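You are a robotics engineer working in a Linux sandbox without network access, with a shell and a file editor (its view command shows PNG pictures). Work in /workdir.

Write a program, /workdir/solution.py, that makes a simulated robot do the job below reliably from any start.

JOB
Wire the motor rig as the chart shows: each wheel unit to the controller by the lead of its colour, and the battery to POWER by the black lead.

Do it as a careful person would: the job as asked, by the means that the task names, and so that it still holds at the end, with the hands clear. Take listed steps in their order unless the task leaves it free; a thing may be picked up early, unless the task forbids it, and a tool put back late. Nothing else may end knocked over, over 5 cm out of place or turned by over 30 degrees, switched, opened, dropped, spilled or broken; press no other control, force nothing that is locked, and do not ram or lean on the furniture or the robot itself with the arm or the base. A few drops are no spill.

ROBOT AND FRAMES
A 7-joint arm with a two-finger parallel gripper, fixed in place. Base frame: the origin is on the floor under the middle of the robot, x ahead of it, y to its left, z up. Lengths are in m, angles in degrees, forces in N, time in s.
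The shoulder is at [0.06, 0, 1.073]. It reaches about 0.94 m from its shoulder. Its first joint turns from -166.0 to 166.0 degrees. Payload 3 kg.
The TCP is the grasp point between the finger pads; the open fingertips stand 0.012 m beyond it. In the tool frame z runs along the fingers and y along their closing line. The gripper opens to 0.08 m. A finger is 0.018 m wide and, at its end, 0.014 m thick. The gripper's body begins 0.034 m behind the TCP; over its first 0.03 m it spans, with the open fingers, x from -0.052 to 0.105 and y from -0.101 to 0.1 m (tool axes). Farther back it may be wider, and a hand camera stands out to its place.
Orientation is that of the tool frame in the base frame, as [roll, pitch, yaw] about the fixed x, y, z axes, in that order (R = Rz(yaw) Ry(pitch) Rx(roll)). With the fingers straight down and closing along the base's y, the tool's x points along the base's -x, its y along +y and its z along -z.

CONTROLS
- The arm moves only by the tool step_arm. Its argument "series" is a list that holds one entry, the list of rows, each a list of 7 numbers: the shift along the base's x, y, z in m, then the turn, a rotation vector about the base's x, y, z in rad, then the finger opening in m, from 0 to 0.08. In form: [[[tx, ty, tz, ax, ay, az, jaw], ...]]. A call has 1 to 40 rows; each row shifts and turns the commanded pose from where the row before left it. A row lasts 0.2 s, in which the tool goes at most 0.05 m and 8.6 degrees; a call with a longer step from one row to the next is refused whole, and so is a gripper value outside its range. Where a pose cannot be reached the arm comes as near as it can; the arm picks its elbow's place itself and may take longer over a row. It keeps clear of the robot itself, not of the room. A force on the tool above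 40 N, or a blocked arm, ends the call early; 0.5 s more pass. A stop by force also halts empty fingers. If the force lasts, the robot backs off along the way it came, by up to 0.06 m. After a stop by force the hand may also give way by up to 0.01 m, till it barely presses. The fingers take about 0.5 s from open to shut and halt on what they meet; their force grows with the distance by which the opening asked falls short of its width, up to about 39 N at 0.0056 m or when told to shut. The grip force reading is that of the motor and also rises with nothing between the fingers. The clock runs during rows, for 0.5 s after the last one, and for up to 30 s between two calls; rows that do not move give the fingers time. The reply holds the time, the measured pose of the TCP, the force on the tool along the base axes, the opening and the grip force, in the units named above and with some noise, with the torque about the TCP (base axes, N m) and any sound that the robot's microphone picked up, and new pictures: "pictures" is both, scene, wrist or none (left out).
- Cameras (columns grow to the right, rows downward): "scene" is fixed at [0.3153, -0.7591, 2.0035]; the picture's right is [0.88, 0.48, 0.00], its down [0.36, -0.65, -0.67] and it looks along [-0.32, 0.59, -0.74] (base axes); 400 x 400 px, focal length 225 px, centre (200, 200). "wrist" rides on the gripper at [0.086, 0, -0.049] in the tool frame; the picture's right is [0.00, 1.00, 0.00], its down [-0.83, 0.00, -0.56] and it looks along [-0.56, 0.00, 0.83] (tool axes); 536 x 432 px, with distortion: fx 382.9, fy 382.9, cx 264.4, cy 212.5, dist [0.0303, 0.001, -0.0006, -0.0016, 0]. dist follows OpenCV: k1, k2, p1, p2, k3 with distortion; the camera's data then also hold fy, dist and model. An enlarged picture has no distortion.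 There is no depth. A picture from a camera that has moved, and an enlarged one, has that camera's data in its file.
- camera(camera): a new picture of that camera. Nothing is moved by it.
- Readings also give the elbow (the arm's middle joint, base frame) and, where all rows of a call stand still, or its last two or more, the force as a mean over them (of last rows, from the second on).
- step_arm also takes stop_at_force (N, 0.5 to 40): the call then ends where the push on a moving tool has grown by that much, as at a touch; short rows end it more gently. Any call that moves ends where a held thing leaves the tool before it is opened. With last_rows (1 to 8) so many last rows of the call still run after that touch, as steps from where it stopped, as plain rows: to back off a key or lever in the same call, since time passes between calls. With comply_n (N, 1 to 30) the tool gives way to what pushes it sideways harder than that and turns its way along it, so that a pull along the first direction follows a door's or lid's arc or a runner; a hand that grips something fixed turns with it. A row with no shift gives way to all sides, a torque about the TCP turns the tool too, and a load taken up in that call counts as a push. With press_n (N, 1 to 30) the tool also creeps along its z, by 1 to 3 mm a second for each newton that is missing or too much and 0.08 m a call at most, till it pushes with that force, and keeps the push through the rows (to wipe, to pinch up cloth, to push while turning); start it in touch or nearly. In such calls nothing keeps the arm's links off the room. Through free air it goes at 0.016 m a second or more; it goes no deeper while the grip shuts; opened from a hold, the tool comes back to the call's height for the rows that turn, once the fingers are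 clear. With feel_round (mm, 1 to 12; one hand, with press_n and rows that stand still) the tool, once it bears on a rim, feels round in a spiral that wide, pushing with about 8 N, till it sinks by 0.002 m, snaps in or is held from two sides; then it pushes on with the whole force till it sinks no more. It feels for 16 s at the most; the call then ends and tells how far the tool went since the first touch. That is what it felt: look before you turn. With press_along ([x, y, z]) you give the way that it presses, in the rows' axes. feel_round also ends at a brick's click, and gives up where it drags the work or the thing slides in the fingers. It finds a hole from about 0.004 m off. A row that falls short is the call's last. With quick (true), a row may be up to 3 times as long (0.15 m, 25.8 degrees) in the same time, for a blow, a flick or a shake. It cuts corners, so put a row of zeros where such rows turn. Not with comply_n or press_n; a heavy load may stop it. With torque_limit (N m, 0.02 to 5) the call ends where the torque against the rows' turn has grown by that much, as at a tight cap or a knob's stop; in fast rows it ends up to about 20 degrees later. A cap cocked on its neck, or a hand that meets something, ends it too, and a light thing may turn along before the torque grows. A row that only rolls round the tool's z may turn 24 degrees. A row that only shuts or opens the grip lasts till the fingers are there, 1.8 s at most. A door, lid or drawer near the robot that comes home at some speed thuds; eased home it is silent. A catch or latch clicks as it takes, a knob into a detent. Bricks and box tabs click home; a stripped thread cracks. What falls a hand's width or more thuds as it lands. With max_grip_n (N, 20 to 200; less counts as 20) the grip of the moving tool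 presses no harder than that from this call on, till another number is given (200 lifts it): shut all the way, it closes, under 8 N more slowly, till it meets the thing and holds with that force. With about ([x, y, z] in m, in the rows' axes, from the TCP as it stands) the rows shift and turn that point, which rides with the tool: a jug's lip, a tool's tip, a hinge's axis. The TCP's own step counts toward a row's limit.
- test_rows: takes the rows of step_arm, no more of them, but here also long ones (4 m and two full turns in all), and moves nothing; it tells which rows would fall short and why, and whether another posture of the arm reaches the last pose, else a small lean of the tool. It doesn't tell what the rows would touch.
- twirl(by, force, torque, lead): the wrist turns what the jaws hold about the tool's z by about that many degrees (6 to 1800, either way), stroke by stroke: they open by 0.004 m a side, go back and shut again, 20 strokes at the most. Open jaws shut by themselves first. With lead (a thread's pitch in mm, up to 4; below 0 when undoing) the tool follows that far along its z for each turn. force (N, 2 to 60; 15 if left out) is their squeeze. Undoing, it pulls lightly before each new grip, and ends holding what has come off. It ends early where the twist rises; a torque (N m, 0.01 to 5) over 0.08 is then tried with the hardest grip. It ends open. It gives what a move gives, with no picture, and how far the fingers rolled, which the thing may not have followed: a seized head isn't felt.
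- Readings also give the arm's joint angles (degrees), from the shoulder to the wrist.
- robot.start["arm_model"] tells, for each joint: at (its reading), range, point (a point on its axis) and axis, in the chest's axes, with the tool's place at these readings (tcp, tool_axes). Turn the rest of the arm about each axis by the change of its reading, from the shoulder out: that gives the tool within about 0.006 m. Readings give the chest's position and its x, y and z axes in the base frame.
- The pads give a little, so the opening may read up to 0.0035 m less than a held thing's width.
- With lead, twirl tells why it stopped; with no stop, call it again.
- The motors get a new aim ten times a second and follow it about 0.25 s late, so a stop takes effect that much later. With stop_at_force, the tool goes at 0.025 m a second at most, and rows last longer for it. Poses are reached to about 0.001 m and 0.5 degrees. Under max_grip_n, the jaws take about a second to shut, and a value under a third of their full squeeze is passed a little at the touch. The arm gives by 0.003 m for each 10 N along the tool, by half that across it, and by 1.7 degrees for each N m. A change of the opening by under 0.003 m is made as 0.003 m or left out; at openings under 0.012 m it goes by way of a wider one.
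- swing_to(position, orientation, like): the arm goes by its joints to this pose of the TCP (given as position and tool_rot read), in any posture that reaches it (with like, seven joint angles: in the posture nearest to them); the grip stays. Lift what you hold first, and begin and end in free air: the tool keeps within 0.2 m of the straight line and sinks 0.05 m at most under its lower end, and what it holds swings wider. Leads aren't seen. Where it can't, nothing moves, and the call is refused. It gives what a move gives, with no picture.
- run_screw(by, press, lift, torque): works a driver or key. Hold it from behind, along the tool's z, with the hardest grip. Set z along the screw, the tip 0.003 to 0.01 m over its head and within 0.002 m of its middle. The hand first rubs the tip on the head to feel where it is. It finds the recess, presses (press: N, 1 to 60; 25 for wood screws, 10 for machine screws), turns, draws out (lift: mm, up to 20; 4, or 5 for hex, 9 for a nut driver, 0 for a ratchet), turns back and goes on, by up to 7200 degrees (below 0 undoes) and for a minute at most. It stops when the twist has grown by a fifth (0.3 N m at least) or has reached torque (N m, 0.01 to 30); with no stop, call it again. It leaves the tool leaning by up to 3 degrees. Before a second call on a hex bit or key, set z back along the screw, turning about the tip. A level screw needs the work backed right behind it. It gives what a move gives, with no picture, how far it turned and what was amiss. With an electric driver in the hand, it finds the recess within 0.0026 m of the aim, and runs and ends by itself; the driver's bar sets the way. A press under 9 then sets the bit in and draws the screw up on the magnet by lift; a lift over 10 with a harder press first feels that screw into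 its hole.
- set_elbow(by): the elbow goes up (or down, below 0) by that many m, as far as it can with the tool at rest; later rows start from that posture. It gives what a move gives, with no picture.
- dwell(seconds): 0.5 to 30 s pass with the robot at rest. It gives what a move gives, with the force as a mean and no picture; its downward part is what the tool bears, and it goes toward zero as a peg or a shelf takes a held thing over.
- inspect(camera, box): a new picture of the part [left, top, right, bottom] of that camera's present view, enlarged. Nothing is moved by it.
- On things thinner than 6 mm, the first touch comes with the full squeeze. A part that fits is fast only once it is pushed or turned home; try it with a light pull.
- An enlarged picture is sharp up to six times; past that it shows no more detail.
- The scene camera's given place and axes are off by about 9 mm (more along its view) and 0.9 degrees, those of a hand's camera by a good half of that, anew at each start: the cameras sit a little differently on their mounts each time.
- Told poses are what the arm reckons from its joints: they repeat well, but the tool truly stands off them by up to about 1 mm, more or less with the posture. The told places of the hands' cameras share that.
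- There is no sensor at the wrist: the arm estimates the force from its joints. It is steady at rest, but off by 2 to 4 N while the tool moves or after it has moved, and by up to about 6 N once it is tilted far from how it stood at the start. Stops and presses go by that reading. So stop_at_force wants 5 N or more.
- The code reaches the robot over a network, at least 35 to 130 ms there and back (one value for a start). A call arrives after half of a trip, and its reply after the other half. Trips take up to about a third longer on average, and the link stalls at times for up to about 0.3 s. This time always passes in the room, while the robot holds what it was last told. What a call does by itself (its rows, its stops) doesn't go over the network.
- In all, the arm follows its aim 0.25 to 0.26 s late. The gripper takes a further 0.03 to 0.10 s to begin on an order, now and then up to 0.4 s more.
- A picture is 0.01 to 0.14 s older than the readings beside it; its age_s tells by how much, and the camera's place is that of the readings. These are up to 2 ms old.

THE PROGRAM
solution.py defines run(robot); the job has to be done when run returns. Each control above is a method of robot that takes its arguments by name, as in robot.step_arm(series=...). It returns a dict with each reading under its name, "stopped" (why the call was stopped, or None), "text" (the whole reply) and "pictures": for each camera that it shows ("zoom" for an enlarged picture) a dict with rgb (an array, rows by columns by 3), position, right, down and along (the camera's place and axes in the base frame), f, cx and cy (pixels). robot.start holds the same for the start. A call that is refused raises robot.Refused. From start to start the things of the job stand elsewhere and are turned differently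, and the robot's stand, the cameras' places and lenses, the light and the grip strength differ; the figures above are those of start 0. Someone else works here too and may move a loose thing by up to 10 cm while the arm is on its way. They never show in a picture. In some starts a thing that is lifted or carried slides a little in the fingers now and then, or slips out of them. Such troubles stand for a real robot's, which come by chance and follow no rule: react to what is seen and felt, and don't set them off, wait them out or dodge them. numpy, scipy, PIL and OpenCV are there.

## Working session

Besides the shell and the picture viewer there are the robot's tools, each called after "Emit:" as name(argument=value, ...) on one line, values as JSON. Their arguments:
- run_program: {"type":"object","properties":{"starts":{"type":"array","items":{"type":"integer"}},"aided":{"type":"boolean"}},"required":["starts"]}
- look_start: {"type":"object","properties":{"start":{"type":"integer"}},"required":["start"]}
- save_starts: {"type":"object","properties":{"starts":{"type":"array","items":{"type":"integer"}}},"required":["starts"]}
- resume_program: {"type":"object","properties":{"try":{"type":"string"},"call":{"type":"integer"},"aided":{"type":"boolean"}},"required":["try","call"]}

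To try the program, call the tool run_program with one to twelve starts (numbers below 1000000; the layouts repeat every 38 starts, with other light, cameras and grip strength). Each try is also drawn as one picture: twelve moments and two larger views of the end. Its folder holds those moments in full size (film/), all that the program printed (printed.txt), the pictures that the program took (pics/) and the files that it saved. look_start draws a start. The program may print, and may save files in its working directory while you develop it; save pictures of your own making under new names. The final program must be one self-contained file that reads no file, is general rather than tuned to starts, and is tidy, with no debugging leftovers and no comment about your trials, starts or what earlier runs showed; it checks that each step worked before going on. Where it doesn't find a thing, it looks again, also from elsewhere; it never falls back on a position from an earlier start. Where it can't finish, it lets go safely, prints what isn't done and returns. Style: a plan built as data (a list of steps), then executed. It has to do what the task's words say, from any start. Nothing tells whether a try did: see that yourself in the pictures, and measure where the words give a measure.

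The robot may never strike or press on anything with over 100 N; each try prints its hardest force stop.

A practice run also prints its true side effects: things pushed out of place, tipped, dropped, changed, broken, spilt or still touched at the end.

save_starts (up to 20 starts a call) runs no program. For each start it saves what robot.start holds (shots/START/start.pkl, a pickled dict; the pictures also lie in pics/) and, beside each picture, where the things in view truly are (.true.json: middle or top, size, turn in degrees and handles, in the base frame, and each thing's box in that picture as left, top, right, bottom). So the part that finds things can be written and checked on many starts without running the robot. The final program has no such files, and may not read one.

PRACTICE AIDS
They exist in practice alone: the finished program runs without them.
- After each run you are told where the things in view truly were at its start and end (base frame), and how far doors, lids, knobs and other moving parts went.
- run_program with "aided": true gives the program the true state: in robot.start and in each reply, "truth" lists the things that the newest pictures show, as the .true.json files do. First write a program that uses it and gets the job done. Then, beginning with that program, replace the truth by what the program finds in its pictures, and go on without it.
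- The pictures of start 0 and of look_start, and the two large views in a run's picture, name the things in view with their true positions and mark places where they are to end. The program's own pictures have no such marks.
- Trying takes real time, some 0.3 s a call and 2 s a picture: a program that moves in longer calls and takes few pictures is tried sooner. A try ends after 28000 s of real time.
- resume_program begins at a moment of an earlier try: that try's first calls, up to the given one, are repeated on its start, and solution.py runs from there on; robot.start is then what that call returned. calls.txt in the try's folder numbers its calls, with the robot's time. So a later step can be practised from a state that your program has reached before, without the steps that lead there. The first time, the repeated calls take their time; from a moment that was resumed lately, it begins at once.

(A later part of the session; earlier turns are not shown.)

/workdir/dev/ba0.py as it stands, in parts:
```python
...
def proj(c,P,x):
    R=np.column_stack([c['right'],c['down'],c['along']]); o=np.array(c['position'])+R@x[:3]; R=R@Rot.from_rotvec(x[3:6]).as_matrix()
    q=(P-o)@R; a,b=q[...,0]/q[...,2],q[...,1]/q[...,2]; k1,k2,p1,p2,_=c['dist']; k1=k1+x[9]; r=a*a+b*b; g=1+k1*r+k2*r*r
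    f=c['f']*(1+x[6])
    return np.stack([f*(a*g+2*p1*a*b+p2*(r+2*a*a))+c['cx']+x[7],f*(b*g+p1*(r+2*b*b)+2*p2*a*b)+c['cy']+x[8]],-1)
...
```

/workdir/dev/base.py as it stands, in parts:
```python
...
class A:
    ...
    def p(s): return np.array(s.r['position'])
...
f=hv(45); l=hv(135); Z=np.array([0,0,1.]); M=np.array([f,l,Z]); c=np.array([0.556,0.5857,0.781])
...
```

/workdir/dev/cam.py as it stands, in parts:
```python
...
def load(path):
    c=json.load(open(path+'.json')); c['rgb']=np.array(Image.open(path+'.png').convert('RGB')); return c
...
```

```bash
cd /workdir/dev; cat > p1_head.py <<'EOF'
"""Wire the motor rig: every lead joins the two sockets of its colour.

Poses are 4 x 4 matrices. The rig's frame has its origin amid the controller's
sockets, x into their face, y to the left and z up. A plug's frame has its origin
in the middle of the plug's body and x along the pins.
"""
import itertools
from dataclasses import dataclass

import cv2
import numpy as np
from scipy import ndimage
from scipy.optimize import least_squares
from scipy.spatial.transform import Rotation

MM = 0.001
COLOURS = ("red", "green", "blue", "black")

# The parts.
PANEL = (36 * MM, 28 * MM)      # coloured field round each socket
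SOCKET_PITCH = 46 * MM          # on the controller
SOCKET_HEIGHT = 40 * MM         # above the table
BODY_LENGTH = 26 * MM
BODY_HEIGHT = 14 * MM
BODY_WIDTH = {"red": 20 * MM, "green": 20 * MM, "blue": 20 * MM, "black": 14 * MM}
PIN_LENGTH = {"red": 9 * MM, "green": 9 * MM, "blue": 9 * MM, "black": 9.5 * MM}
SLEEVE_LENGTH = 10 * MM         # strain relief behind the body

# The hand.
LEAN = 10.0                     # degrees by which the fingers point toward the pins
LOOK_JAW = 40 * MM


class Trouble(Exception):
    """A step did not work."""


# ---------------------------------------------------------------- geometry

def pose(x=0.0, y=0.0, z=0.0, yaw=0.0, pitch=0.0, roll=0.0):
    frame = np.eye(4)
    frame[:3, :3] = Rotation.from_euler("xyz", [roll, pitch, yaw], degrees=True).as_matrix()
    frame[:3, 3] = x, y, z
    return frame


def hand(x, y, z, yaw=0.0, lean=LEAN):
    """Tool pose with the fingers down and the camera looking along the heading yaw."""
    return pose(x, y, z, yaw, 180.0 - lean)


inverse = np.linalg.inv


def apply(frame, points):
    return np.asarray(points) @ frame[:3, :3].T + frame[:3, 3]


def shifted(frame, shift):
    moved = frame.copy()
    moved[:3, 3] += shift
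    return moved


def raised(frame, height):
    return shifted(frame, [0.0, 0.0, height])


def turn_between(start, end):
    return Rotation.from_matrix(end[:3, :3] @ start[:3, :3].T).as_rotvec()


def heading(vector):
    return np.degrees(np.arctan2(vector[1], vector[0]))


def grid(*axes):
    return np.array(list(itertools.product(*axes)), float)


EOF
cat > p2_vision.py <<'EOF'
# ---------------------------------------------------------------- pictures

class Mount:
    """Where the hand camera sits on the tool: as the robot tells it, and as measured."""

    def __init__(self):
        self.samples = []
        self.told = np.eye(4)
        self.error = np.zeros(6)    # shift at the TCP (m), then turn about it (degrees)

    def note(self, tool, camera):
        self.samples.append(inverse(tool) @ camera)
        samples = np.array(self.samples)
        self.told[:3, :3] = Rotation.from_matrix(samples[:, :3, :3]).mean().as_matrix()
        self.told[:3, 3] = np.median(samples[:, :3, 3], axis=0)

    def measured(self, error=None):
        return pose(*(self.error if error is None else error)) @ self.told


class View:
    """One picture of the hand camera."""

    def __init__(self, picture, mount, jaw):
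        self.rgb = np.asarray(picture["rgb"], np.float32)
        self.size = np.array(self.rgb.shape[1::-1])
        self.focal = np.array([picture["f"], picture.get("fy", picture["f"])])
        self.centre = np.array([picture["cx"], picture["cy"]])
        self.dist = np.array(picture.get("dist", np.zeros(5)), float)
        self.told = np.eye(4)
        self.told[:3] = np.column_stack([picture[k] for k in ("right", "down", "along", "position")])
        self.mount = mount
        self.jaw = jaw

    @property
    def tool(self):
        return self.told @ inverse(self.mount.told)

    def camera(self, error=None):
        return self.tool @ self.mount.measured(error)

    def project(self, frame, points, error=None):
        """Pixels of points that are given in frame."""
        seen = apply(inverse(self.camera(error)) @ frame, points)
        depth = np.maximum(seen[..., 2], 5 * MM)
        a, b = np.clip(seen[..., 0] / depth, -3, 3), np.clip(seen[..., 1] / depth, -3, 3)
        k1, k2, p1, p2, k3 = self.dist
        r = a * a + b * b
        gain = 1 + r * (k1 + r * (k2 + r * k3))
        bent = [a * gain + 2 * p1 * a * b + p2 * (r + 2 * a * a),
                b * gain + p1 * (r + 2 * b * b) + 2 * p2 * a * b]
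        return np.stack(bent, axis=-1) * self.focal + self.centre

    def rays(self, pixels):
        """Directions, in the base frame, in which these pixels look."""
        flat = (np.asarray(pixels, float) - self.centre) / self.focal
        flat = cv2.undistortPoints(flat.reshape(-1, 1, 2), np.eye(3), self.dist).reshape(-1, 2)
        return np.c_[flat, np.ones(len(flat))] @ self.camera()[:3, :3].T

    def holds(self, pixels, margin=1):
        return np.all((pixels >= margin) & (pixels <= self.size - 1 - margin), axis=-1)

    def unhidden(self):
        """1 where the picture shows the room, 0 where it shows a finger."""
        mask = np.ones(self.rgb.shape[:2], np.float32)
        tip = grid([-10, 10], [-1, 16], [-7, 12.5]) * MM
        shank = np.r_[grid([-11, 11], [-1, 19], [-5]), grid([-12, 12], [-1, 36], [-25])] * MM
        for side, part in itertools.product((-1, 1), (tip, shank)):
            corners = (part + [0, self.jaw / 2, 0]) * [1, side, 1]
            fill_hull(mask, self.project(self.tool, corners), 0)
        return mask

    def mask(self, colour):
        """1 where the picture has this colour, judged against the greys round about."""
        rgb = cv2.GaussianBlur(self.rgb, (0, 0), 0.8) + 4
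        value = rgb.max(axis=2)
        grey = (rgb.min(axis=2) > 0.68 * value) & (value > 0.5 * np.median(value))
        white = np.median(rgb[grey], axis=0) if grey.any() else np.full(3, np.median(value))
        rgb = rgb / white
        if colour == "black":
            value = rgb.max(axis=2)
            small = np.clip(100 * value[::8, ::8], 0, 255).astype(np.uint8)
            around = cv2.resize(cv2.medianBlur(small, 21), value.shape[::-1]) / 100
            found = (value < 0.62 * np.clip(around, 0.75, 1.3)) & (rgb.min(axis=2) > 0.6 * value)
        else:
            channel = COLOURS.index(colour)
            rest = np.delete(rgb, channel, axis=2)
            found = (rgb[..., channel] > 1.3 * rest.max(axis=2)) & (rgb[..., channel] > 1.7 * rest.mean(axis=2))
            if colour == "red":
                found &= rgb[..., 0] > 1.75 * rgb[..., 1]
        return found.astype(np.float32)


def fill_hull(image, points, value):
    hull = cv2.convexHull(np.round(np.asarray(points) * 16).astype(np.int32))
    cv2.fillConvexPoly(image, hull, value, shift=4)


def sample(image, pixels):
    """The image's values at these pixels; 0 outside it."""
    table = pixels.reshape(-1, pixels.shape[-2], 2).astype(np.float32)
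    parts = [cv2.remap(image, table[i:i + 30000], None, cv2.INTER_LINEAR) for i in range(0, len(table), 30000)]
    return np.concatenate(parts).reshape(pixels.shape[:-1] + image.shape[2:])


def along_edges(edges, count):
    """Evenly spread points on edges (..., 2 ends, 2), and the edges' normals."""
    run = edges[..., 1, :] - edges[..., 0, :]
    points = edges[..., :1, :] + np.linspace(0, 1, count)[:, None] * run[..., None, :]
    normals = run[..., ::-1] * [1, -1] / (np.linalg.norm(run, axis=-1, keepdims=True) + 1e-9)
    return points, normals


def contrast(view, edges, gap):
    """Mean change of colour across each edge, along its normal; 0 outside the picture."""
    image = cv2.GaussianBlur(view.rgb, (0, 0), 0.6 * gap)
    points, normals = along_edges(edges, 10)
    across = gap * normals[..., None, :]
    inside = view.holds(points, gap)[..., None]
    change = (sample(image, points + across) - sample(image, points - across)) * inside
    return change.sum(axis=-2) / np.maximum(inside.sum(axis=-2), 3)


def trace(view, edges, reach, visible=None):
    """For each expected edge: the nearest true edge's place, its normal and a weight."""
    points, normals = along_edges(edges, 24)
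    steps = np.arange(-reach - 2, reach + 2.01, 0.25)
    strip = points[:, None] + steps[:, None, None] * normals[:, None, None]
    usable = view.holds(strip)
    if visible is not None:
        usable &= sample(visible, strip) > 0.99
    usable = usable.all(axis=1)[:, None, :, None]
    profile = (sample(view.rgb, strip) * usable).sum(axis=2) / np.maximum(usable.sum(axis=2), 1)
    slope = 4 * np.linalg.norm(ndimage.gaussian_filter1d(profile, 3.5, axis=1, order=1, mode="nearest"), axis=2)
    best = 8 + np.argmax((slope * np.exp(-0.5 * (steps / reach) ** 2))[:, 8:-8], axis=1)
    index = np.arange(len(edges))
    for _ in range(4):
        best += np.argmax([slope[index, best + k] for k in (-1, 0, 1)], axis=0) - 1
    low, peak, high = (slope[index, best + k] for k in (-1, 0, 1))
    offset = steps[best] + 0.125 * np.clip((high - low) / (2 * peak - low - high + 1e-9), -1, 1)
    found = (peak >= low) & (peak >= high) & (usable.mean(axis=(1, 2, 3)) > 0.7)
    weight = found * np.clip((peak - 0.5) / 3, 0, 1)
    return edges.mean(axis=1) + offset[:, None] * normals, normals, weight


def fit_edges(views, model, start, spread, reaches, noise=0.3, visible=None, prior=None):
    """Adjust the parameters till model(view, parameters), edges in pixels, lies on the pictures.

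    Returns the parameters and, for each view and edge, whether the edge was seen there.
    """
    values, spread = np.array(start, float), np.array(spread, float)
    prior = values if prior is None else np.array(prior, float)
    visible = visible or [None] * len(views)
    for reach in reaches:
        traced = [trace(v, model(v, values), reach, m) for v, m in zip(views, visible)]
        places, normals, weights = (np.array(part) for part in zip(*traced))

        def misses(scaled):
            middles = np.array([model(v, prior + scaled * spread).mean(axis=1) for v in views])
            return ((middles - places) * normals).sum(axis=2) / noise

        scaled = least_squares(lambda s: np.r_[(misses(s) * weights).ravel(), s],
                               (values - prior) / spread, loss="cauchy", f_scale=reach,
                               diff_step=None, max_nfev=30).x
        values = prior + scaled * spread
    return values, (weights > 0.1) & (np.abs(misses(scaled)) < 4)


# ---------------------------------------------------------------- the fingers as a gauge

def finger_edges(jaw):
    """End and back of both black pads in the tool frame, each with the pad on the same hand."""
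    edges = np.array([[[9, 8, 9.5], [9, 1.5, 9.5]], [[9, 9.4, 0], [9, 9.4, 8]]]) * MM + [0, jaw / 2, 0]
    return np.r_[edges, edges[:, ::-1] * [1, -1, 1]]


def gauge_camera(views, search):
    """Measure the camera's shift on the tool from where the pictures show the finger pads."""
    mount = views[0].mount
    if search:
        steps = np.arange(-16, 16.1, 1.0) * MM
        shifts = grid(steps, steps, steps[::2]) @ mount.told[:3, :3].T
        score = 0
        for view in views:
            edges = view.project(view.tool, finger_edges(view.jaw) - shifts[:, None, None], np.zeros(6))
            score = score + np.sqrt(np.maximum(contrast(view, edges, 3).min(axis=-1), 0)).sum(axis=1)
        mount.error[:3] = shifts[np.argmax(score)]

    def model(view, shift):
        return view.project(view.tool, finger_edges(view.jaw), np.r_[shift, mount.error[3:]])

    mount.error[:3], seen = fit_edges(views, model, mount.error[:3], [10 * MM] * 3, (5, 2))
    return seen.mean() > 0.6


# ---------------------------------------------------------------- the rig

@dataclass
class Socket:
    colour: str
    unit: str
    y: float            # along the rig
    filled: bool = False

    def __str__(self):
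        return f"{self.colour} lead to the {self.unit}"


def panel_scores(view, mask, rig, ys):
    """How well a panel of the mask's colour fits at each of these places along the rig (up to 1)."""
    inner = np.r_[grid([0], np.linspace(-14, 14, 7), [-10, -6, 6, 10]), grid([0], [-14, 14], [0])] * MM
    outer = np.r_[grid([0], [-23, 23], [-9, -3, 3, 9]), grid([0], [-14, -10, 10, 14], [-17.5, 18])] * MM
    middles = np.outer(ys, [0, 1, 0])[:, None]
    inner, outer = (view.project(rig, middles + part) for part in (inner, outer))
    score = sample(mask, inner).mean(axis=1) - sample(mask, outer).mean(axis=1)
    return score * view.holds(outer).all(axis=1)


def spot_controller(view):
    """The rig's frame from three evenly spaced panels in red, green and blue, or None."""
    masks = [view.mask(colour) for colour in COLOURS[:3]]
    spots = []
    for index, mask in enumerate(masks):
        solid = cv2.morphologyEx(mask.astype(np.uint8), cv2.MORPH_OPEN, np.ones((2, 2), np.uint8))
        _, _, stats, centres = cv2.connectedComponentsWithStats(solid, connectivity=4)
        centres = centres[1:][stats[1:, cv2.CC_STAT_AREA] > 50] - 0.5
        if len(centres):
            spots += [(index, ray / -ray[2]) for ray in view.rays(centres) if ray[2] < -0.2]
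    best, best_score = None, 0.6
    for trio in itertools.permutations(spots, 3):
        order, (left, middle, right) = zip(*trio)
        span = np.linalg.norm(left - right)
        if len(set(order)) < 3 or np.linalg.norm(left + right - 2 * middle) >= 0.12 * span:
            continue
        drop = 2 * SOCKET_PITCH / span
        rig = pose(*(view.camera()[:3, 3] + drop * middle), yaw=heading(left - right) - 90)
        if not 0.15 < drop < 0.7 or rig[:3, 0] @ middle < 0:
            continue
        score = np.mean([panel_scores(view, masks[index], rig, [k * SOCKET_PITCH])[0]
                         for index, k in zip(order, (1, 0, -1))])
        power = panel_scores(view, view.mask("black"), rig, [-2 * SOCKET_PITCH, 2 * SOCKET_PITCH])
        if score > best_score and power.max() > 0.4:
            best, best_score = rig @ pose(y=(np.argmax(power) - 0.5) * SOCKET_PITCH), score
    return best


def spot_sockets(views, rig):
    """The sockets that the pictures show: for each colour one on the controller and one beside it."""
    ys = np.arange(-0.5, 0.5, MM)
    on_controller = np.abs(ys) < 2.2 * SOCKET_PITCH
    sockets = []
    for colour in COLOURS:
        scores = np.max([panel_scores(v, v.mask(colour) * v.unhidden(), rig, ys) for v in views], axis=0)
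        scores = ndimage.gaussian_filter1d(scores, 3)
        other = "battery" if colour == "black" else "wheel unit"
        for unit, zone in (("controller", on_controller), (other, ~on_controller)):
            if (scores * zone).max() > 0.5:
                sockets.append(Socket(colour, unit, ys[np.argmax(scores * zone)]))
    return sockets


def panel_edges(ys):
    w, h = PANEL[0] / 2, PANEL[1] / 2
    quarter = np.array([[[0, w, 0], [0, w, h - 3 * MM]], [[0, 3 * MM, h], [0, w - 3 * MM, h]]])
    outline = np.concatenate([quarter * signs for signs in grid([1], [-1, 1], [-1, 1])])
    return np.concatenate([outline + [0, y, 0] for y in ys])


def fit_rig(views, rig, sockets, reaches):
    """Fit the rig, its sockets and the camera's turn on the tool to the panels' outlines.

    Returns the rig's frame and, for each view and socket, the share of the outline that fits.
    """
    mount = views[0].mount

    def model(view, values):
        error = np.r_[mount.error[:3], values[4:7]]
        return view.project(rig @ pose(values[0], 0, values[1], values[2], 0, values[3]), panel_edges(values[7:]), error)

    ys = [socket.y for socket in sockets]
    spread = [20 * MM, 20 * MM, 3, 0.05] + [0.6] * 3 + [10 * MM] * len(ys)
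    values, seen = fit_edges(views, model, np.r_[np.zeros(4), mount.error[3:], ys], spread, reaches,
                             visible=[view.unhidden() for view in views], prior=np.r_[np.zeros(7), ys])
    mount.error[3:] = values[4:7]
    for socket, y in zip(sockets, values[7:]):
        socket.y = y
    return (rig @ pose(values[0], 0, values[1], values[2], 0, values[3]),
            seen.reshape(len(views), len(ys), -1).mean(axis=2))


# ---------------------------------------------------------------- the plugs

@dataclass
class Plug:
    """A plug that lies on the table, in the rig's frame."""
    colour: str
    x: float
    y: float
    yaw: float
    on_edge: bool
    score: float

    @property
    def section(self):
        """Width and height as it lies."""
        flat = (BODY_WIDTH[self.colour], BODY_HEIGHT)
        return flat[::-1] if self.on_edge else flat

    @property
    def frame(self):
        return pose(self.x, self.y, self.section[1] / 2 - SOCKET_HEIGHT, self.yaw)

    def distance(self, other):
        return np.hypot(self.x - other.x, self.y - other.y)


def plug_parts(width, height):
    """Corner points of a plug's body, its sleeve and the first bit of its cable."""
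    def ring(x, radius):
        angles = np.arange(12) * np.pi / 6
        return np.c_[np.full(12, x), radius * np.cos(angles), radius * np.sin(angles)]

    back = -BODY_LENGTH / 2
    end = back - SLEEVE_LENGTH
    return (grid([back, -back - 0.5 * MM], [-width / 2, width / 2], [-height / 2, height / 2]),
            np.r_[ring(back, 4 * MM), ring(end, 2.8 * MM)],
            np.r_[ring(end, 2 * MM), ring(end - 12 * MM, 2 * MM)])


def match_plug(view, mask, rig, plug, reach):
    """Slide the plug's outline over the mask, seen from above, to where it fits best."""
    cell, half = 0.5 * MM, 84
    slack = int(reach / cell)
    middle = plug.frame[:3, 3]
    eye = (inverse(rig) @ view.camera())[:3, 3]
    shape = np.zeros((2 * half + 1,) * 2, np.float32)
    for part in plug_parts(*plug.section):
        rays = apply(plug.frame, part) - eye
        flat = eye + rays * (middle[2] - eye[2]) / rays[:, 2:]
        fill_hull(shape, (flat - middle)[:, :2] / cell + half, 1)
    rim = cv2.dilate(shape, np.ones((13, 13), np.uint8)) - shape
    steps = np.arange(-half - slack, half + slack + 1) * cell
    patch = sample(mask, view.project(rig, middle + np.stack(np.meshgrid(steps, steps, [0]), axis=-1)[:, :, 0]))
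    scores = cv2.matchTemplate(patch, (shape - 0.8 * rim) / shape.sum(), cv2.TM_CCORR)
    _, score, _, (column, row) = cv2.minMaxLoc(cv2.GaussianBlur(scores, (0, 0), 0.8))
    return Plug(plug.colour, plug.x + (column - slack) * cell, plug.y + (row - slack) * cell,
                (plug.yaw + 180) % 360 - 180, plug.on_edge, score)


def spot_plugs(view, rig, colour):
    """The plugs of this colour that lie in front of the rig, the clearest first."""
    unhidden = view.unhidden()
    mask = view.mask(colour) * unhidden
    level = BODY_HEIGHT / 2 - SOCKET_HEIGHT
    table = np.stack(np.meshgrid(np.arange(-0.42, 0, MM), np.arange(-0.65, 0.65, MM), [level]), axis=-1)[:, :, 0]
    solid = (sample(mask, view.project(rig, table)) > 0.5).astype(np.uint8)
    solid[:, -2:] = 0
    girth = cv2.distanceTransform(solid, cv2.DIST_L2, 5)
    plugs = []
    for _ in range(8):
        peak = np.unravel_index(np.argmax(girth), girth.shape)
        if girth[peak] < 5.5:
            break
        if girth[peak] > 22:
            labels, _ = ndimage.label(girth > 4)
            girth[labels == labels[peak]] = 0
            continue
        cv2.circle(girth, (int(peak[1]), int(peak[0])), 17, 0, -1)
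        x, y, _ = table[peak]
        fits = []
        for on_edge in (False,) if colour == "black" else (False, True):
            best = Plug(colour, x, y, 0.0, on_edge, 0.0)
            for turns, reach in ((range(0, 360, 15), 10 * MM), (range(-12, 13, 4), 3 * MM), (range(-3, 4), 2 * MM)):
                best = max((match_plug(view, mask, rig, Plug(colour, best.x, best.y, best.yaw + turn, on_edge, 0.0), reach)
                            for turn in turns), key=lambda plug: plug.score)
            fits.append(best)
        best = max(fits, key=lambda plug: plug.score - 0.03 * plug.on_edge)
        corners = view.project(rig @ best.frame, np.concatenate(plug_parts(*best.section)[:2]))
        if best.score > 0.55 and best.x < -8 * MM and sample(unhidden, corners).min() > 0.5:
            plugs.append(best)
    plugs.sort(key=lambda plug: -plug.score)
    return [p for i, p in enumerate(plugs) if all(p.distance(q) > 12 * MM for q in plugs[:i])]


EOF
cat > p3_held.py <<'EOF'
def held_edges(colour):
    """The edges of a plug's body that the camera sees between the fingers."""
    a, b, c = BODY_LENGTH / 2, BODY_WIDTH[colour] / 2, BODY_HEIGHT / 2
    half = np.array([
        [[-a, 4.2 * MM, -c], [-a, b - 0.5 * MM, -c]],           # back, lower edge
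        [[-a, 0, c], [-a, b - 1.5 * MM, c]],                    # back, upper edge
        [[a - MM, 0, c], [a - MM, b - 2.5 * MM, c]],            # front, upper edge
        [[-a, b, -c + 0.5 * MM], [-a, b, -c + 4 * MM]],         # back, side
        [[-a, b, c - 5 * MM], [-a, b, c - 0.5 * MM]],
    ])
    return np.r_[half, half * [1, -1, 1]]


def hold_frame(x, y, z, tilt, yaw=0.0, roll=0.0):
    """A plug in the tool's frame, from its place and nose-down tilt with the hand at its usual lean."""
    return inverse(hand(0, 0, 0)) @ pose(x, y, z, yaw, tilt, roll)


def fit_held(view, colour, guess):
    """Measure how the plug sits in the fingers: hold_frame's values, and which edges were seen."""
    edges = held_edges(colour)
    level = view.tool @ inverse(hand(0, 0, 0))
    best = np.array(guess, float)
    for span, step, tilts, gap in ((7, 0.5, np.arange(-30, 31, 3), 6), (1.5, 0.15, np.arange(-4, 4.1, 0.5), 2.5)):
        steps = np.arange(-span, span + 0.01, step) * MM
        moves = grid(tilts, steps, [0], steps)[:, [1, 2, 3, 0]]
        tried = best[:4] + moves
        turns = Rotation.from_euler("y", tried[:, 3:], degrees=True).as_matrix()
        points = np.einsum("nij,ekj->neki", turns, edges) + tried[:, None, None, :3]
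        strength = np.linalg.norm(contrast(view, view.project(level, points), gap), axis=-1)
        away = (((tried - guess[:4]) / [5 * MM, 5 * MM, 5 * MM, 20]) ** 2).sum(axis=1)
        best[:4] = tried[np.argmax(np.log1p(strength / 3).sum(axis=1) - 0.5 * away)]

    def model(view, values):
        return view.project(view.tool @ hold_frame(*values), edges)

    prior = np.r_[best[0], 0, best[2:4], 0, 0]
    values, seen = fit_edges([view], model, best, [MM, 0.2 * MM, MM, 3, 0.2, 0.3], (4, 2.5), noise=0.6, prior=prior)
    return values, seen[0]


EOF
cat > p4_arm.py <<'EOF'
# ---------------------------------------------------------------- the arm

class Arm:
    """Moves the tool to poses, and keeps track of the pose that the robot is commanded to."""

    def __init__(self, robot):
        self.robot = robot
        self.reading = robot.start
        self.mount = Mount()
        self.aim = self.tool
        self.aim_count = 1      # readings that the estimate of the commanded pose rests on
        self.jaw = min(self.opening, 0.08)
        self.sounds = ""

    @property
    def tool(self):
        return pose(*self.reading["position"], *self.reading["tool_rot"][::-1])

    @property
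    def opening(self):
        return self.reading["gripper_width"]

    @property
    def force(self):
        return np.array(self.reading.get("mean force", self.reading["contact_force"]))

    def rows(self, goals, step):
        rows = []
        for start, end in zip([self.aim, *goals], goals):
            shift, turn = end[:3, 3] - start[:3, 3], turn_between(start, end)
            count = int(max(np.linalg.norm(shift) / step, np.degrees(np.linalg.norm(turn)) / 8)) + 1
            rows += [[*(shift / count).tolist(), *(turn / count).tolist(), float(self.jaw)]] * count
        return rows

    def move(self, *goals, jaw=None, step=0.04, rest=0, look=False, **options):
        """Go through these poses, then rest for some rows. Tells whether nothing stopped the arm."""
        if jaw is not None:
            self.jaw = jaw
        rows = self.rows(goals, step) + [[0.0] * 6 + [float(self.jaw)]] * rest
        start, end = self.aim, (goals[-1] if goals else self.aim).copy()
        for first in range(0, len(rows), 40):
            if look and first + 40 >= len(rows):
                options["pictures"] = "wrist"
            self.reading = self.robot.step_arm(series=[rows[first:first + 40]], **options)
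            self.sounds += str(self.reading.get("heard", ""))
            if self.reading["stopped"]:
                break
        stopped = self.reading["stopped"]
        line = end[:3, 3] - start[:3, 3]
        if stopped and "stop_at_force" in options and len(goals) == 1 and line.any():
            end[:3, 3] += line * ((self.tool - end)[:3, 3] @ line) / (line @ line)
        self.track(end)
        return not stopped

    def track(self, expected):
        """The tool scatters round the commanded pose, so the readings are averaged."""
        shift, turn = (self.tool - expected)[:3, 3], turn_between(expected, self.tool)
        lost = np.linalg.norm(shift) > 1.6 * MM or np.degrees(np.linalg.norm(turn)) > 1.0
        self.aim_count = 1 if lost else min(self.aim_count + 1, 8)
        self.aim = shifted(expected, shift / self.aim_count)
        self.aim[:3, :3] = Rotation.from_rotvec(turn / self.aim_count).as_matrix() @ expected[:3, :3]

    def grip(self, jaw):
        self.move(jaw=jaw, rest=2)

    def look(self, *goals, jaw=None):
        self.move(*goals, jaw=jaw, rest=2, look=True)
        if "wrist" not in (self.reading.get("pictures") or {}):
            self.move(rest=2, look=True)
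        view = View(self.reading["pictures"]["wrist"], self.mount, self.opening)
        if len(self.mount.samples) < 6:
            self.mount.note(self.tool, view.told)
        self.last_view = view
        return view

    def zoom(self, points):
        """An enlarged picture of these points of the tool's frame."""
        view = self.last_view
        pixels = view.project(view.tool, points)
        low = np.clip(pixels.min(axis=0), 0, view.size - 60)
        high = np.clip(pixels.max(axis=0), low + 60, view.size)
        reply = self.robot.inspect(camera="wrist", box=[int(v) for v in (*low, *high)])
        return View(reply["pictures"]["zoom"], self.mount, self.opening)


EOF
cat > p5_job.py <<'EOF'
# ---------------------------------------------------------------- the job

class Job:
    def __init__(self, robot):
        self.arm = Arm(robot)
        self.shoulder = np.array(robot.start["chest position"]) + robot.start["arm_model"]["point"][0]
        self.rig = None
        self.sockets = []
        self.plugs = {colour: [] for colour in COLOURS}     # loose plugs, as last seen

    def find_rig(self):
        """Look outward from above, turning farther and farther from where the arm stands."""
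        ahead = heading(self.arm.tool[:3, 3] - self.shoulder)
        bearing = ahead
        for turn in (0, 30, -30, 60, -60, 90, -90, 120, -120):
            goal = float(np.clip(ahead + turn, -140, 140))
            arc = np.linspace(bearing, goal, int(abs(goal - bearing) / 20) + 2)[1:]
            view = self.arm.look(*[pose(*self.shoulder, yaw=a) @ hand(0.45, 0, 0.08, lean=5) for a in arc], jaw=0.08)
            bearing = goal
            self.rig = spot_controller(view)
            if self.rig is not None:
                return
        raise Trouble("the controller is nowhere to be seen")

    def survey(self):
        """Find all sockets, and measure them and the camera's seat from far and near."""
        far = [self.arm.look(self.rig @ hand(-0.2, y, 0.3, lean=8), jaw=LOOK_JAW) for y in (0.12, -0.12)]
        if not gauge_camera(far, search=True):
            raise Trouble("the finger pads are not made out")
        self.rig = next((rig for rig in map(spot_controller, far) if rig is not None), self.rig)
        for reaches in ((4, 2), (3, 2)):
            self.sockets = spot_sockets(far, self.rig)
            if len(self.sockets) < 3:
                raise Trouble("the sockets are not made out")
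            self.rig, _ = fit_rig(far, self.rig, self.sockets, reaches)
        ys = sorted(socket.y for socket in self.sockets)
        near = [self.arm.look(self.rig @ hand(-0.07, y, 0.075)) for y in np.linspace(ys[0] + 0.055, ys[-1] - 0.055, 4)]
        for reaches in ((6, 3), (2,)):
            gauge_camera(far + near, search=False)
            self.rig, seen = fit_rig(far + near, self.rig, self.sockets, reaches)
        if len(self.sockets) < 2 * len(COLOURS) or seen[len(far):].max(axis=0).min() < 0.6:
            raise Trouble("not all sockets are made out")
        self.views = far + near
        for view, colour in itertools.product(far, COLOURS):
            self.note_plugs(view, colour)

    def note_plugs(self, view, colour):
        found = spot_plugs(view, self.rig, colour)
        kept = [old for old in self.plugs[colour] if all(old.distance(new) > 15 * MM for new in found)]
        self.plugs[colour] = found + kept
        return found

    def measure_hold(self, colour, guess):
        box = grid([-15 * MM, 15 * MM], [-14 * MM, 14 * MM], [-14 * MM, 11 * MM])
        view = self.arm.zoom(apply(hold_frame(*guess), box))
        return fit_held(view, colour, guess)


EOF
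cat > rec.py <<'EOF'

# ======== development only
import pickle, time
np.set_printoptions(suppress=True, linewidth=170, precision=2)
class Rec:
    def __init__(s, robot):
        s._r=robot; s.start=robot.start; s.Refused=robot.Refused; s.log=[]; s.truth=robot.start.get('truth',[]); s._add('start',{},robot.start)
    def _add(s,name,kw,r):
        q=dict(r); q['pictures']={k:{**v,'rgb':cv2.imencode('.png',np.asarray(v['rgb']))[1]} for k,v in (r.get('pictures') or {}).items()}
        if r.get('truth') and q['pictures']: s.truth=r['truth']
        s.log.append((name,kw,q))
    def __getattr__(s,name):
        def call(**kw):
            r=getattr(s._r,name)(**kw); s._add(name,kw,r); return r
        return call
    def save(s,extra=None): pickle.dump((s.log,extra),open('rec.pkl','wb'))
def tplugs(rec,job,colour):
    out=[]
    for t in rec.truth:
        if 'plug' in t['name'] and colour in t['name']:
            out.append(np.r_[apply(inverse(job.rig),t['centre'])*1000,(t['yaw']+90-heading(job.rig[:3,0])+180)%360-180,90-t['tilt']].round(1))
    return out
def pl(p): return '(%.1f %.1f yaw %.0f%s s%.2f)'%(p.x*1000,p.y*1000,p.yaw,' EDGE' if p.on_edge else '',p.score)
EOF
cat > e1.py <<'EOF'
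def run(robot):
    rec=Rec(robot); job=Job(rec)
    try:
        job.find_rig(); print('rig',job.rig[:3,3]*1000,heading(job.rig[:3,0]))
        job.survey(); print('rig',job.rig[:3,3]*1000,heading(job.rig[:3,0]),'mount',job.arm.mount.error*[1e3,1e3,1e3,1,1,1],np.array([s.y*1000 for s in job.sockets]))
        for c in COLOURS: print(c,*map(pl,job.plugs[c]))
    finally: rec.save()
EOF
cat > replay.py <<'EOF'
import pickle,sys,glob
exec(''.join(open('/workdir/dev/'+f).read() for f in sorted(f.split('/')[-1] for f in glob.glob('/workdir/dev/p[0-9]_*.py')))+open('/workdir/dev/rec.py').read())
def loadrec(d):
    log,extra=pickle.load(open(glob.glob('/workdir/runs/%03d_*/rec.pkl'%d)[0],'rb'))
    for n,k,r in log:
        for v in r['pictures'].values(): v['rgb']=cv2.imdecode(v['rgb'],1)
    return log,extra
EOF
python3 - <<'EOF'
exec(open('/workdir/dev/replay.py').read())
for i in range(20):
    d=pickle.load(open(f'/workdir/shots/{i}/start.pkl','rb')); m=Mount(); v=View(d['pictures']['wrist'],m,d['gripper_width']); m.note(pose(*d['position'],*d['tool_rot'][::-1]),v.told)
    t=time.time(); ok=gauge_camera([v],True); t1=time.time(); r=spot_controller(v)
    print(i,ok,m.told[:3,:3].T@m.error[:3]*1000,None if r is None else (r[:3,3]*1000,round(heading(r[:3,0]),1)),round(t1-t,2),round(time.time()-t1,2))
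EOF
```

```text
0 True [ -7.36 -10.76   0.31] (array([545.28, 571.88, 775.05]), np.float64(45.6)) 0.16 0.21
1 False [ 10.1  -15.84  -3.94] (array([474.53, 455.13, 769.86]), np.float64(45.1)) 0.12 0.37
2 True [-8.62  5.94 -7.92] (array([412.49, 574.72, 789.99]), np.float64(45.1)) 0.12 0.33
3 True [ 3.53 14.27  1.86] None 0.13 0.21
4 True [ 13.01  -7.84 -12.84] (array([474.54, 595.09, 786.79]), np.float64(46.4)) 0.12 0.21
5 False [  9.   -16.02  -1.99] None 0.1 0.13
6 False [11.81 -2.92 -0.37] None 0.13 0.12
7 False [14.82 -5.94  4.04] None 0.1 0.14
8 False [15.06 -4.8  -7.74] None 0.11 0.12
9 False [ 15.05 -13.9   -2.07] (array([582.04, 493.02, 769.74]), np.float64(45.0)) 0.11 0.33
10 True [  6.05 -16.63  -7.79] None 0.11 0.19
11 True [14.03  0.38 -2.06] (array([633.35, 532.75, 778.44]), np.float64(45.4)) 0.1 0.19
12 True [-9.76  5.01 -4.11] (array([558.56, 500.43, 791.95]), np.float64(44.6)) 0.1 0.21
13 True [ 9.34 -6.16 -4.96] (array([404.98, 591.97, 792.3 ]), np.float64(45.1)) 0.11 0.19
14 True [13.67 -8.45 -6.46] None 0.11 0.12
15 True [  5.4   -7.84 -11.8 ] (array([510.09, 557.81, 792.04]), np.float64(44.6)) 0.11 0.32
16 True [-12.94  -4.57 -11.47] (array([550.57, 498.2 , 781.81]), np.float64(44.3)) 0.11 0.2
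17 False [ 16.55  -7.26 -12.07] None 0.11 0.13
18 False [11.01 -8.52 -2.18] (array([405.81, 530.87, 777.55]), np.float64(44.5)) 0.11 0.3
19 False [ -7.04 -14.47   1.74] None 0.11 0.13
```

```bash
cd /workdir/dev; python3 - <<'EOF'
s=open('p2_vision.py').read()
s=s.replace("[[[9, 8, 9.5], [9, 1.5, 9.5]], [[9, 9.4, 0], [9, 9.4, 8]]]","[[[9, 1.5, 9.5], [9, 8, 9.5]], [[9, 9.4, 8], [9, 9.4, 0]]]").replace("each with the pad on the same hand","their normals pointing off the pad")
open('p2_vision.py','w').write(s)
exec(open('/workdir/dev/replay.py').read())
for i in range(20):
    d=pickle.load(open(f'/workdir/shots/{i}/start.pkl','rb')); m=Mount(); v=View(d['pictures']['wrist'],m,d['gripper_width']); m.note(pose(*d['position'],*d['tool_rot'][::-1]),v.told)
    ok=gauge_camera([v],True)
    print(i,ok,m.told[:3,:3].T@m.error[:3]*1000,end=' | ')
EOF
cat > b.sh <<'EOF'
#!/bin/bash
cd /workdir/dev; if [ -n "$1" ]; then cat p[0-9]_*.py rec.py $1 > ../solution.py; else cat p[0-9]_*.py > ../solution.py; fi; python3 -m py_compile ../solution.py; rm -rf ../__pycache__
EOF
chmod +x b.sh; bash b.sh e1.py
```

```text
0 True [ 6.43  0.74 -1.79] | 1 True [-1.77 -1.94 -5.95] | 2 True [1.79 5.06 1.63] | 3 True [-3.83  2.78 12.16] | 4 True [ 0.8   1.94 -8.68] | 5 True [-1.96  0.48 -1.32] | 6 True [-0.73  0.87 10.27] | 7 True [-0.97 -2.72  4.14] | 8 True [ 4.28 -2.06  3.66] | 9 True [ 2.88 -0.12 -3.98] | 10 True [ 0.69  0.01 13.61] | 11 True [ -5.69  -2.86 -10.46] | 12 True [3.19 0.81 1.85] | 13 True [-1.01 -3.07  8.48] | 14 True [ 1.3  -1.4   1.03] | 15 True [-3.36 -4.18  4.01] | 16 True [ 1.11 -2.34 -6.89] | 17 True [ 3.93 -2.6  -4.85] | 18 True [-2.57  1.11 -2.02] | 19 True [ 4.7  -2.43  2.54] | 
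```

Emit:
run_program(starts=[0,14,10], aided=true)

```text
start 0: the program crashed; ended at 24 s after 9 calls; force stops 0; side effects: none; picture: runs/008_start0/film.png
truly, at the start (base frame, m): red motor lead middle [0.341, 0.488, 0.743]; red motor plug middle [0.393, 0.608, 0.747], turned -38.0 degrees; red motor plug middle [0.465, 0.543, 0.747], turned -48.0 degrees; green motor lead middle [0.43, 0.39, 0.743]; green motor plug middle [0.528, 0.48, 0.747], turned -66.0 degrees; green motor plug middle [0.564, 0.387, 0.747], turned -70.0 degrees; blue motor lead middle [0.233, 0.652, 0.743]; blue motor plug middle [0.31, 0.762, 0.747], turned -57.0 degrees; blue motor plug middle [0.364, 0.679, 0.747], turned -57.0 degrees; black power lead middle [0.578, 0.309, 0.743]; black power plug middle [0.648, 0.423, 0.747], turned -54.0 degrees; black power plug middle [0.707, 0.342, 0.747], turned -54.0 degrees
truly, at the end (base frame, m): red motor lead middle [0.341, 0.488, 0.743]; red motor plug middle [0.393, 0.608, 0.747], turned -38.0 degrees; green motor lead middle [0.43, 0.39, 0.743]; blue motor lead middle [0.233, 0.652, 0.743]; blue motor plug middle [0.31, 0.762, 0.747], turned -57.0 degrees; blue motor plug middle [0.364, 0.679, 0.747], turned -57.0 degrees; black power lead middle [0.578, 0.309, 0.743]; wiring chart middle [0.719, 0.703, 0.873], turned -46.0 degrees
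rig [562.89 583.24 779.86] 45.40048034358049
Traceback (most recent call last):
  File "solution.py", line 676, in run
    job.survey(); print('rig',job.rig[:3,3]*1000,heading(job.rig[:3,0]),'mount',job.arm.mount.error*[1e3,1e3,1e3,1,1,1],np.array([s.y*1000 for s in job.sockets]))
    ~~~~~~~~~~^^
  File "solution.py", line 632, in survey
    raise Trouble("not all sockets are made out")
<run_path>.Trouble: not all sockets are made out

start 14: the program ran to its end; ended at 18 s after 8 calls; force stops 0; side effects: none; picture: runs/008_start14/film.png
truly, at the start (base frame, m): red motor lead middle [0.338, 0.497, 0.743]; green motor lead middle [0.412, 0.393, 0.743]; blue motor lead middle [0.199, 0.567, 0.743]; black power lead middle [0.604, 0.289, 0.743]; black power plug middle [0.722, 0.353, 0.747], turned -40.0 degrees
truly, at the end (base frame, m): red motor lead middle [0.338, 0.497, 0.743]; red motor plug middle [0.381, 0.623, 0.747], turned -41.0 degrees; green motor lead middle [0.412, 0.393, 0.743]; blue motor lead middle [0.199, 0.567, 0.743]; blue motor plug middle [0.236, 0.695, 0.747], turned -38.0 degrees; blue motor plug middle [0.315, 0.634, 0.747], turned -38.0 degrees; wiring chart middle [0.75, 0.67, 0.873], turned -44.0 degrees
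rig [556.03 585.34 781.52] 45.52140954143369
rig [555.71 585.56 780.39] 45.07789846100168 mount [ 0.8   0.92  1.87  0.25 -0.12 -0.1 ] [  68.06  173.89   22.11 -175.92  -23.84  273.89  -69.79 -286.13]
red (-89.0 51.0 yaw 6 s0.90) (-96.0 150.5 yaw 4 s0.90)
green (-133.0 -117.0 yaw -14 s0.81) (-105.0 -21.0 yaw -14 s0.81)
blue (-148.0 304.0 yaw 8 s0.88) (-136.0 205.0 yaw 8 s0.87)
black (-57.5 -182.5 yaw 5 s0.88) (-47.0 -281.0 yaw 7 s0.79)

start 10: the program ran to its end; ended at 16 s after 7 calls; force stops 0; side effects: none; picture: runs/008_start10/film.png
truly, at the start (base frame, m): red motor lead middle [0.277, 0.498, 0.743]; red motor plug middle [0.391, 0.568, 0.747], turned -36.0 degrees; green motor lead middle [0.418, 0.36, 0.743]; green motor plug middle [0.419, 0.494, 0.747], turned -22.0 degrees; green motor plug middle [0.511, 0.455, 0.747], turned -22.0 degrees; blue motor lead middle [0.117, 0.648, 0.743]; black power lead middle [0.335, 0.303, 0.742]; black power plug middle [0.436, 0.389, 0.747], turned -73.0 degrees; black power plug middle [0.469, 0.294, 0.747], turned -70.0 degrees
truly, at the end (base frame, m): red motor lead middle [0.277, 0.498, 0.743]; red motor plug middle [0.31, 0.627, 0.747], turned -36.0 degrees; blue motor lead middle [0.117, 0.648, 0.743]; blue motor plug middle [0.22, 0.732, 0.747], turned -73.0 degrees; blue motor plug middle [0.25, 0.637, 0.747], turned -73.0 degrees; black power lead middle [0.335, 0.303, 0.742]; wiring chart middle [0.651, 0.739, 0.873], turned -42.0 degrees
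rig [480.05 579.08 794.6 ] 44.7309359353265
rig [483.84 585.3  774.72] 44.94834200772665 mount [-6.88  0.79 11.21  0.18  0.84  0.33] [  66.47  172.47   20.43 -177.79  -25.66  272.37  -71.67 -118.01]
red (-79.0 55.0 yaw 10 s0.90) (-94.0 152.0 yaw 9 s0.89)
green (-112.5 -18.5 yaw 25 s0.81) (-73.5 -113.0 yaw 19 s0.78)
blue (-83.5 291.0 yaw -26 s0.86) (-130.5 202.0 yaw -26 s0.86)
black (-174.0 -106.0 yaw -28 s0.89)
```

```bash
cd /workdir/dev; cat >> replay.py <<'EOF'
class Play:
    def __init__(s,log): s.log=log; s.i=0; s.start=log[0][2]; s.Refused=KeyError
    def __getattr__(s,n):
        def call(**kw):
            s.i+=1; return s.log[s.i][2]
        return call
def loadrec(d):
    log,extra=pickle.load(open('/workdir/runs/%s/rec.pkl'%d,'rb'))
    for n,k,r in log:
        for v in r['pictures'].values(): v['rgb']=cv2.imdecode(v['rgb'],1)
    return log,extra
def draw(im,edges,col=(255,255,0)):
    for e in edges:
        if np.abs(e).max()<3000: cv2.line(im,tuple((e[0]*16).round().astype(int)),tuple((e[1]*16).round().astype(int)),col,1,cv2.LINE_AA,4)
def sheet(ims,cols,out='/workdir/pics/m.png',scale=1):
    h=max(i.shape[0] for i in ims); w=max(i.shape[1] for i in ims); W=np.zeros((h*((len(ims)+cols-1)//cols),w*cols,3),np.uint8)
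    for k,i in enumerate(ims): W[k//cols*h:k//cols*h+i.shape[0],k%cols*w:k%cols*w+i.shape[1]]=i
    if scale!=1: W=cv2.resize(W,None,fx=scale,fy=scale,interpolation=cv2.INTER_AREA)
    cv2.imwrite(out,W[...,::-1])
def txt(im,s,y=14): cv2.putText(im,s,(3,y),0,0.45,(255,255,0),1,cv2.LINE_AA)
EOF
cat > t1.py <<'EOF'
exec(open('/workdir/dev/replay.py').read())
ims=[]
for d in sys.argv[1:]:
    log,_=loadrec(d); job=Job(Play(log)); V=[]; lk=job.arm.look
    job.arm.look=lambda *a,**k:(V.append(lk(*a,**k)),V[-1])[1]
    try: job.find_rig(); job.survey()
    except Trouble as e: print(e)
    print(d,'rig',job.rig[:3,3]*1000,round(heading(job.rig[:3,0]),2),'mount',job.arm.mount.error*[1e3,1e3,1e3,1,1,1],np.array([s.y*1000 for s in job.sockets]))
    for v in [V[i] for i in (1,2,3,5)]:
        im=v.rgb.astype(np.uint8).copy(); im[...,2]=np.where(v.mask('black')*v.unhidden()>0,160,im[...,2]); draw(im,v.project(job.rig,panel_edges([s.y for s in job.sockets]))); draw(im,v.project(v.tool,finger_edges(v.jaw))); ims.append(im)
sheet(ims,4,scale=0.85)
EOF
python3 t1.py 008_start0 008_start10
```

```text
not all sockets are made out
008_start0 rig [555.81 584.35 776.65] 45.11 mount [ 0.65  6.66 -2.06  0.04  0.52 -0.2 ] [  69.64  175.74   23.53 -174.32  -22.43  275.66  -68.39 -284.27]
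008_start10 rig [483.84 585.3  774.72] 44.95 mount [-6.88  0.79 11.21  0.18  0.84  0.33] [  66.47  172.47   20.43 -177.79  -25.66  272.37  -71.67 -118.01]
```

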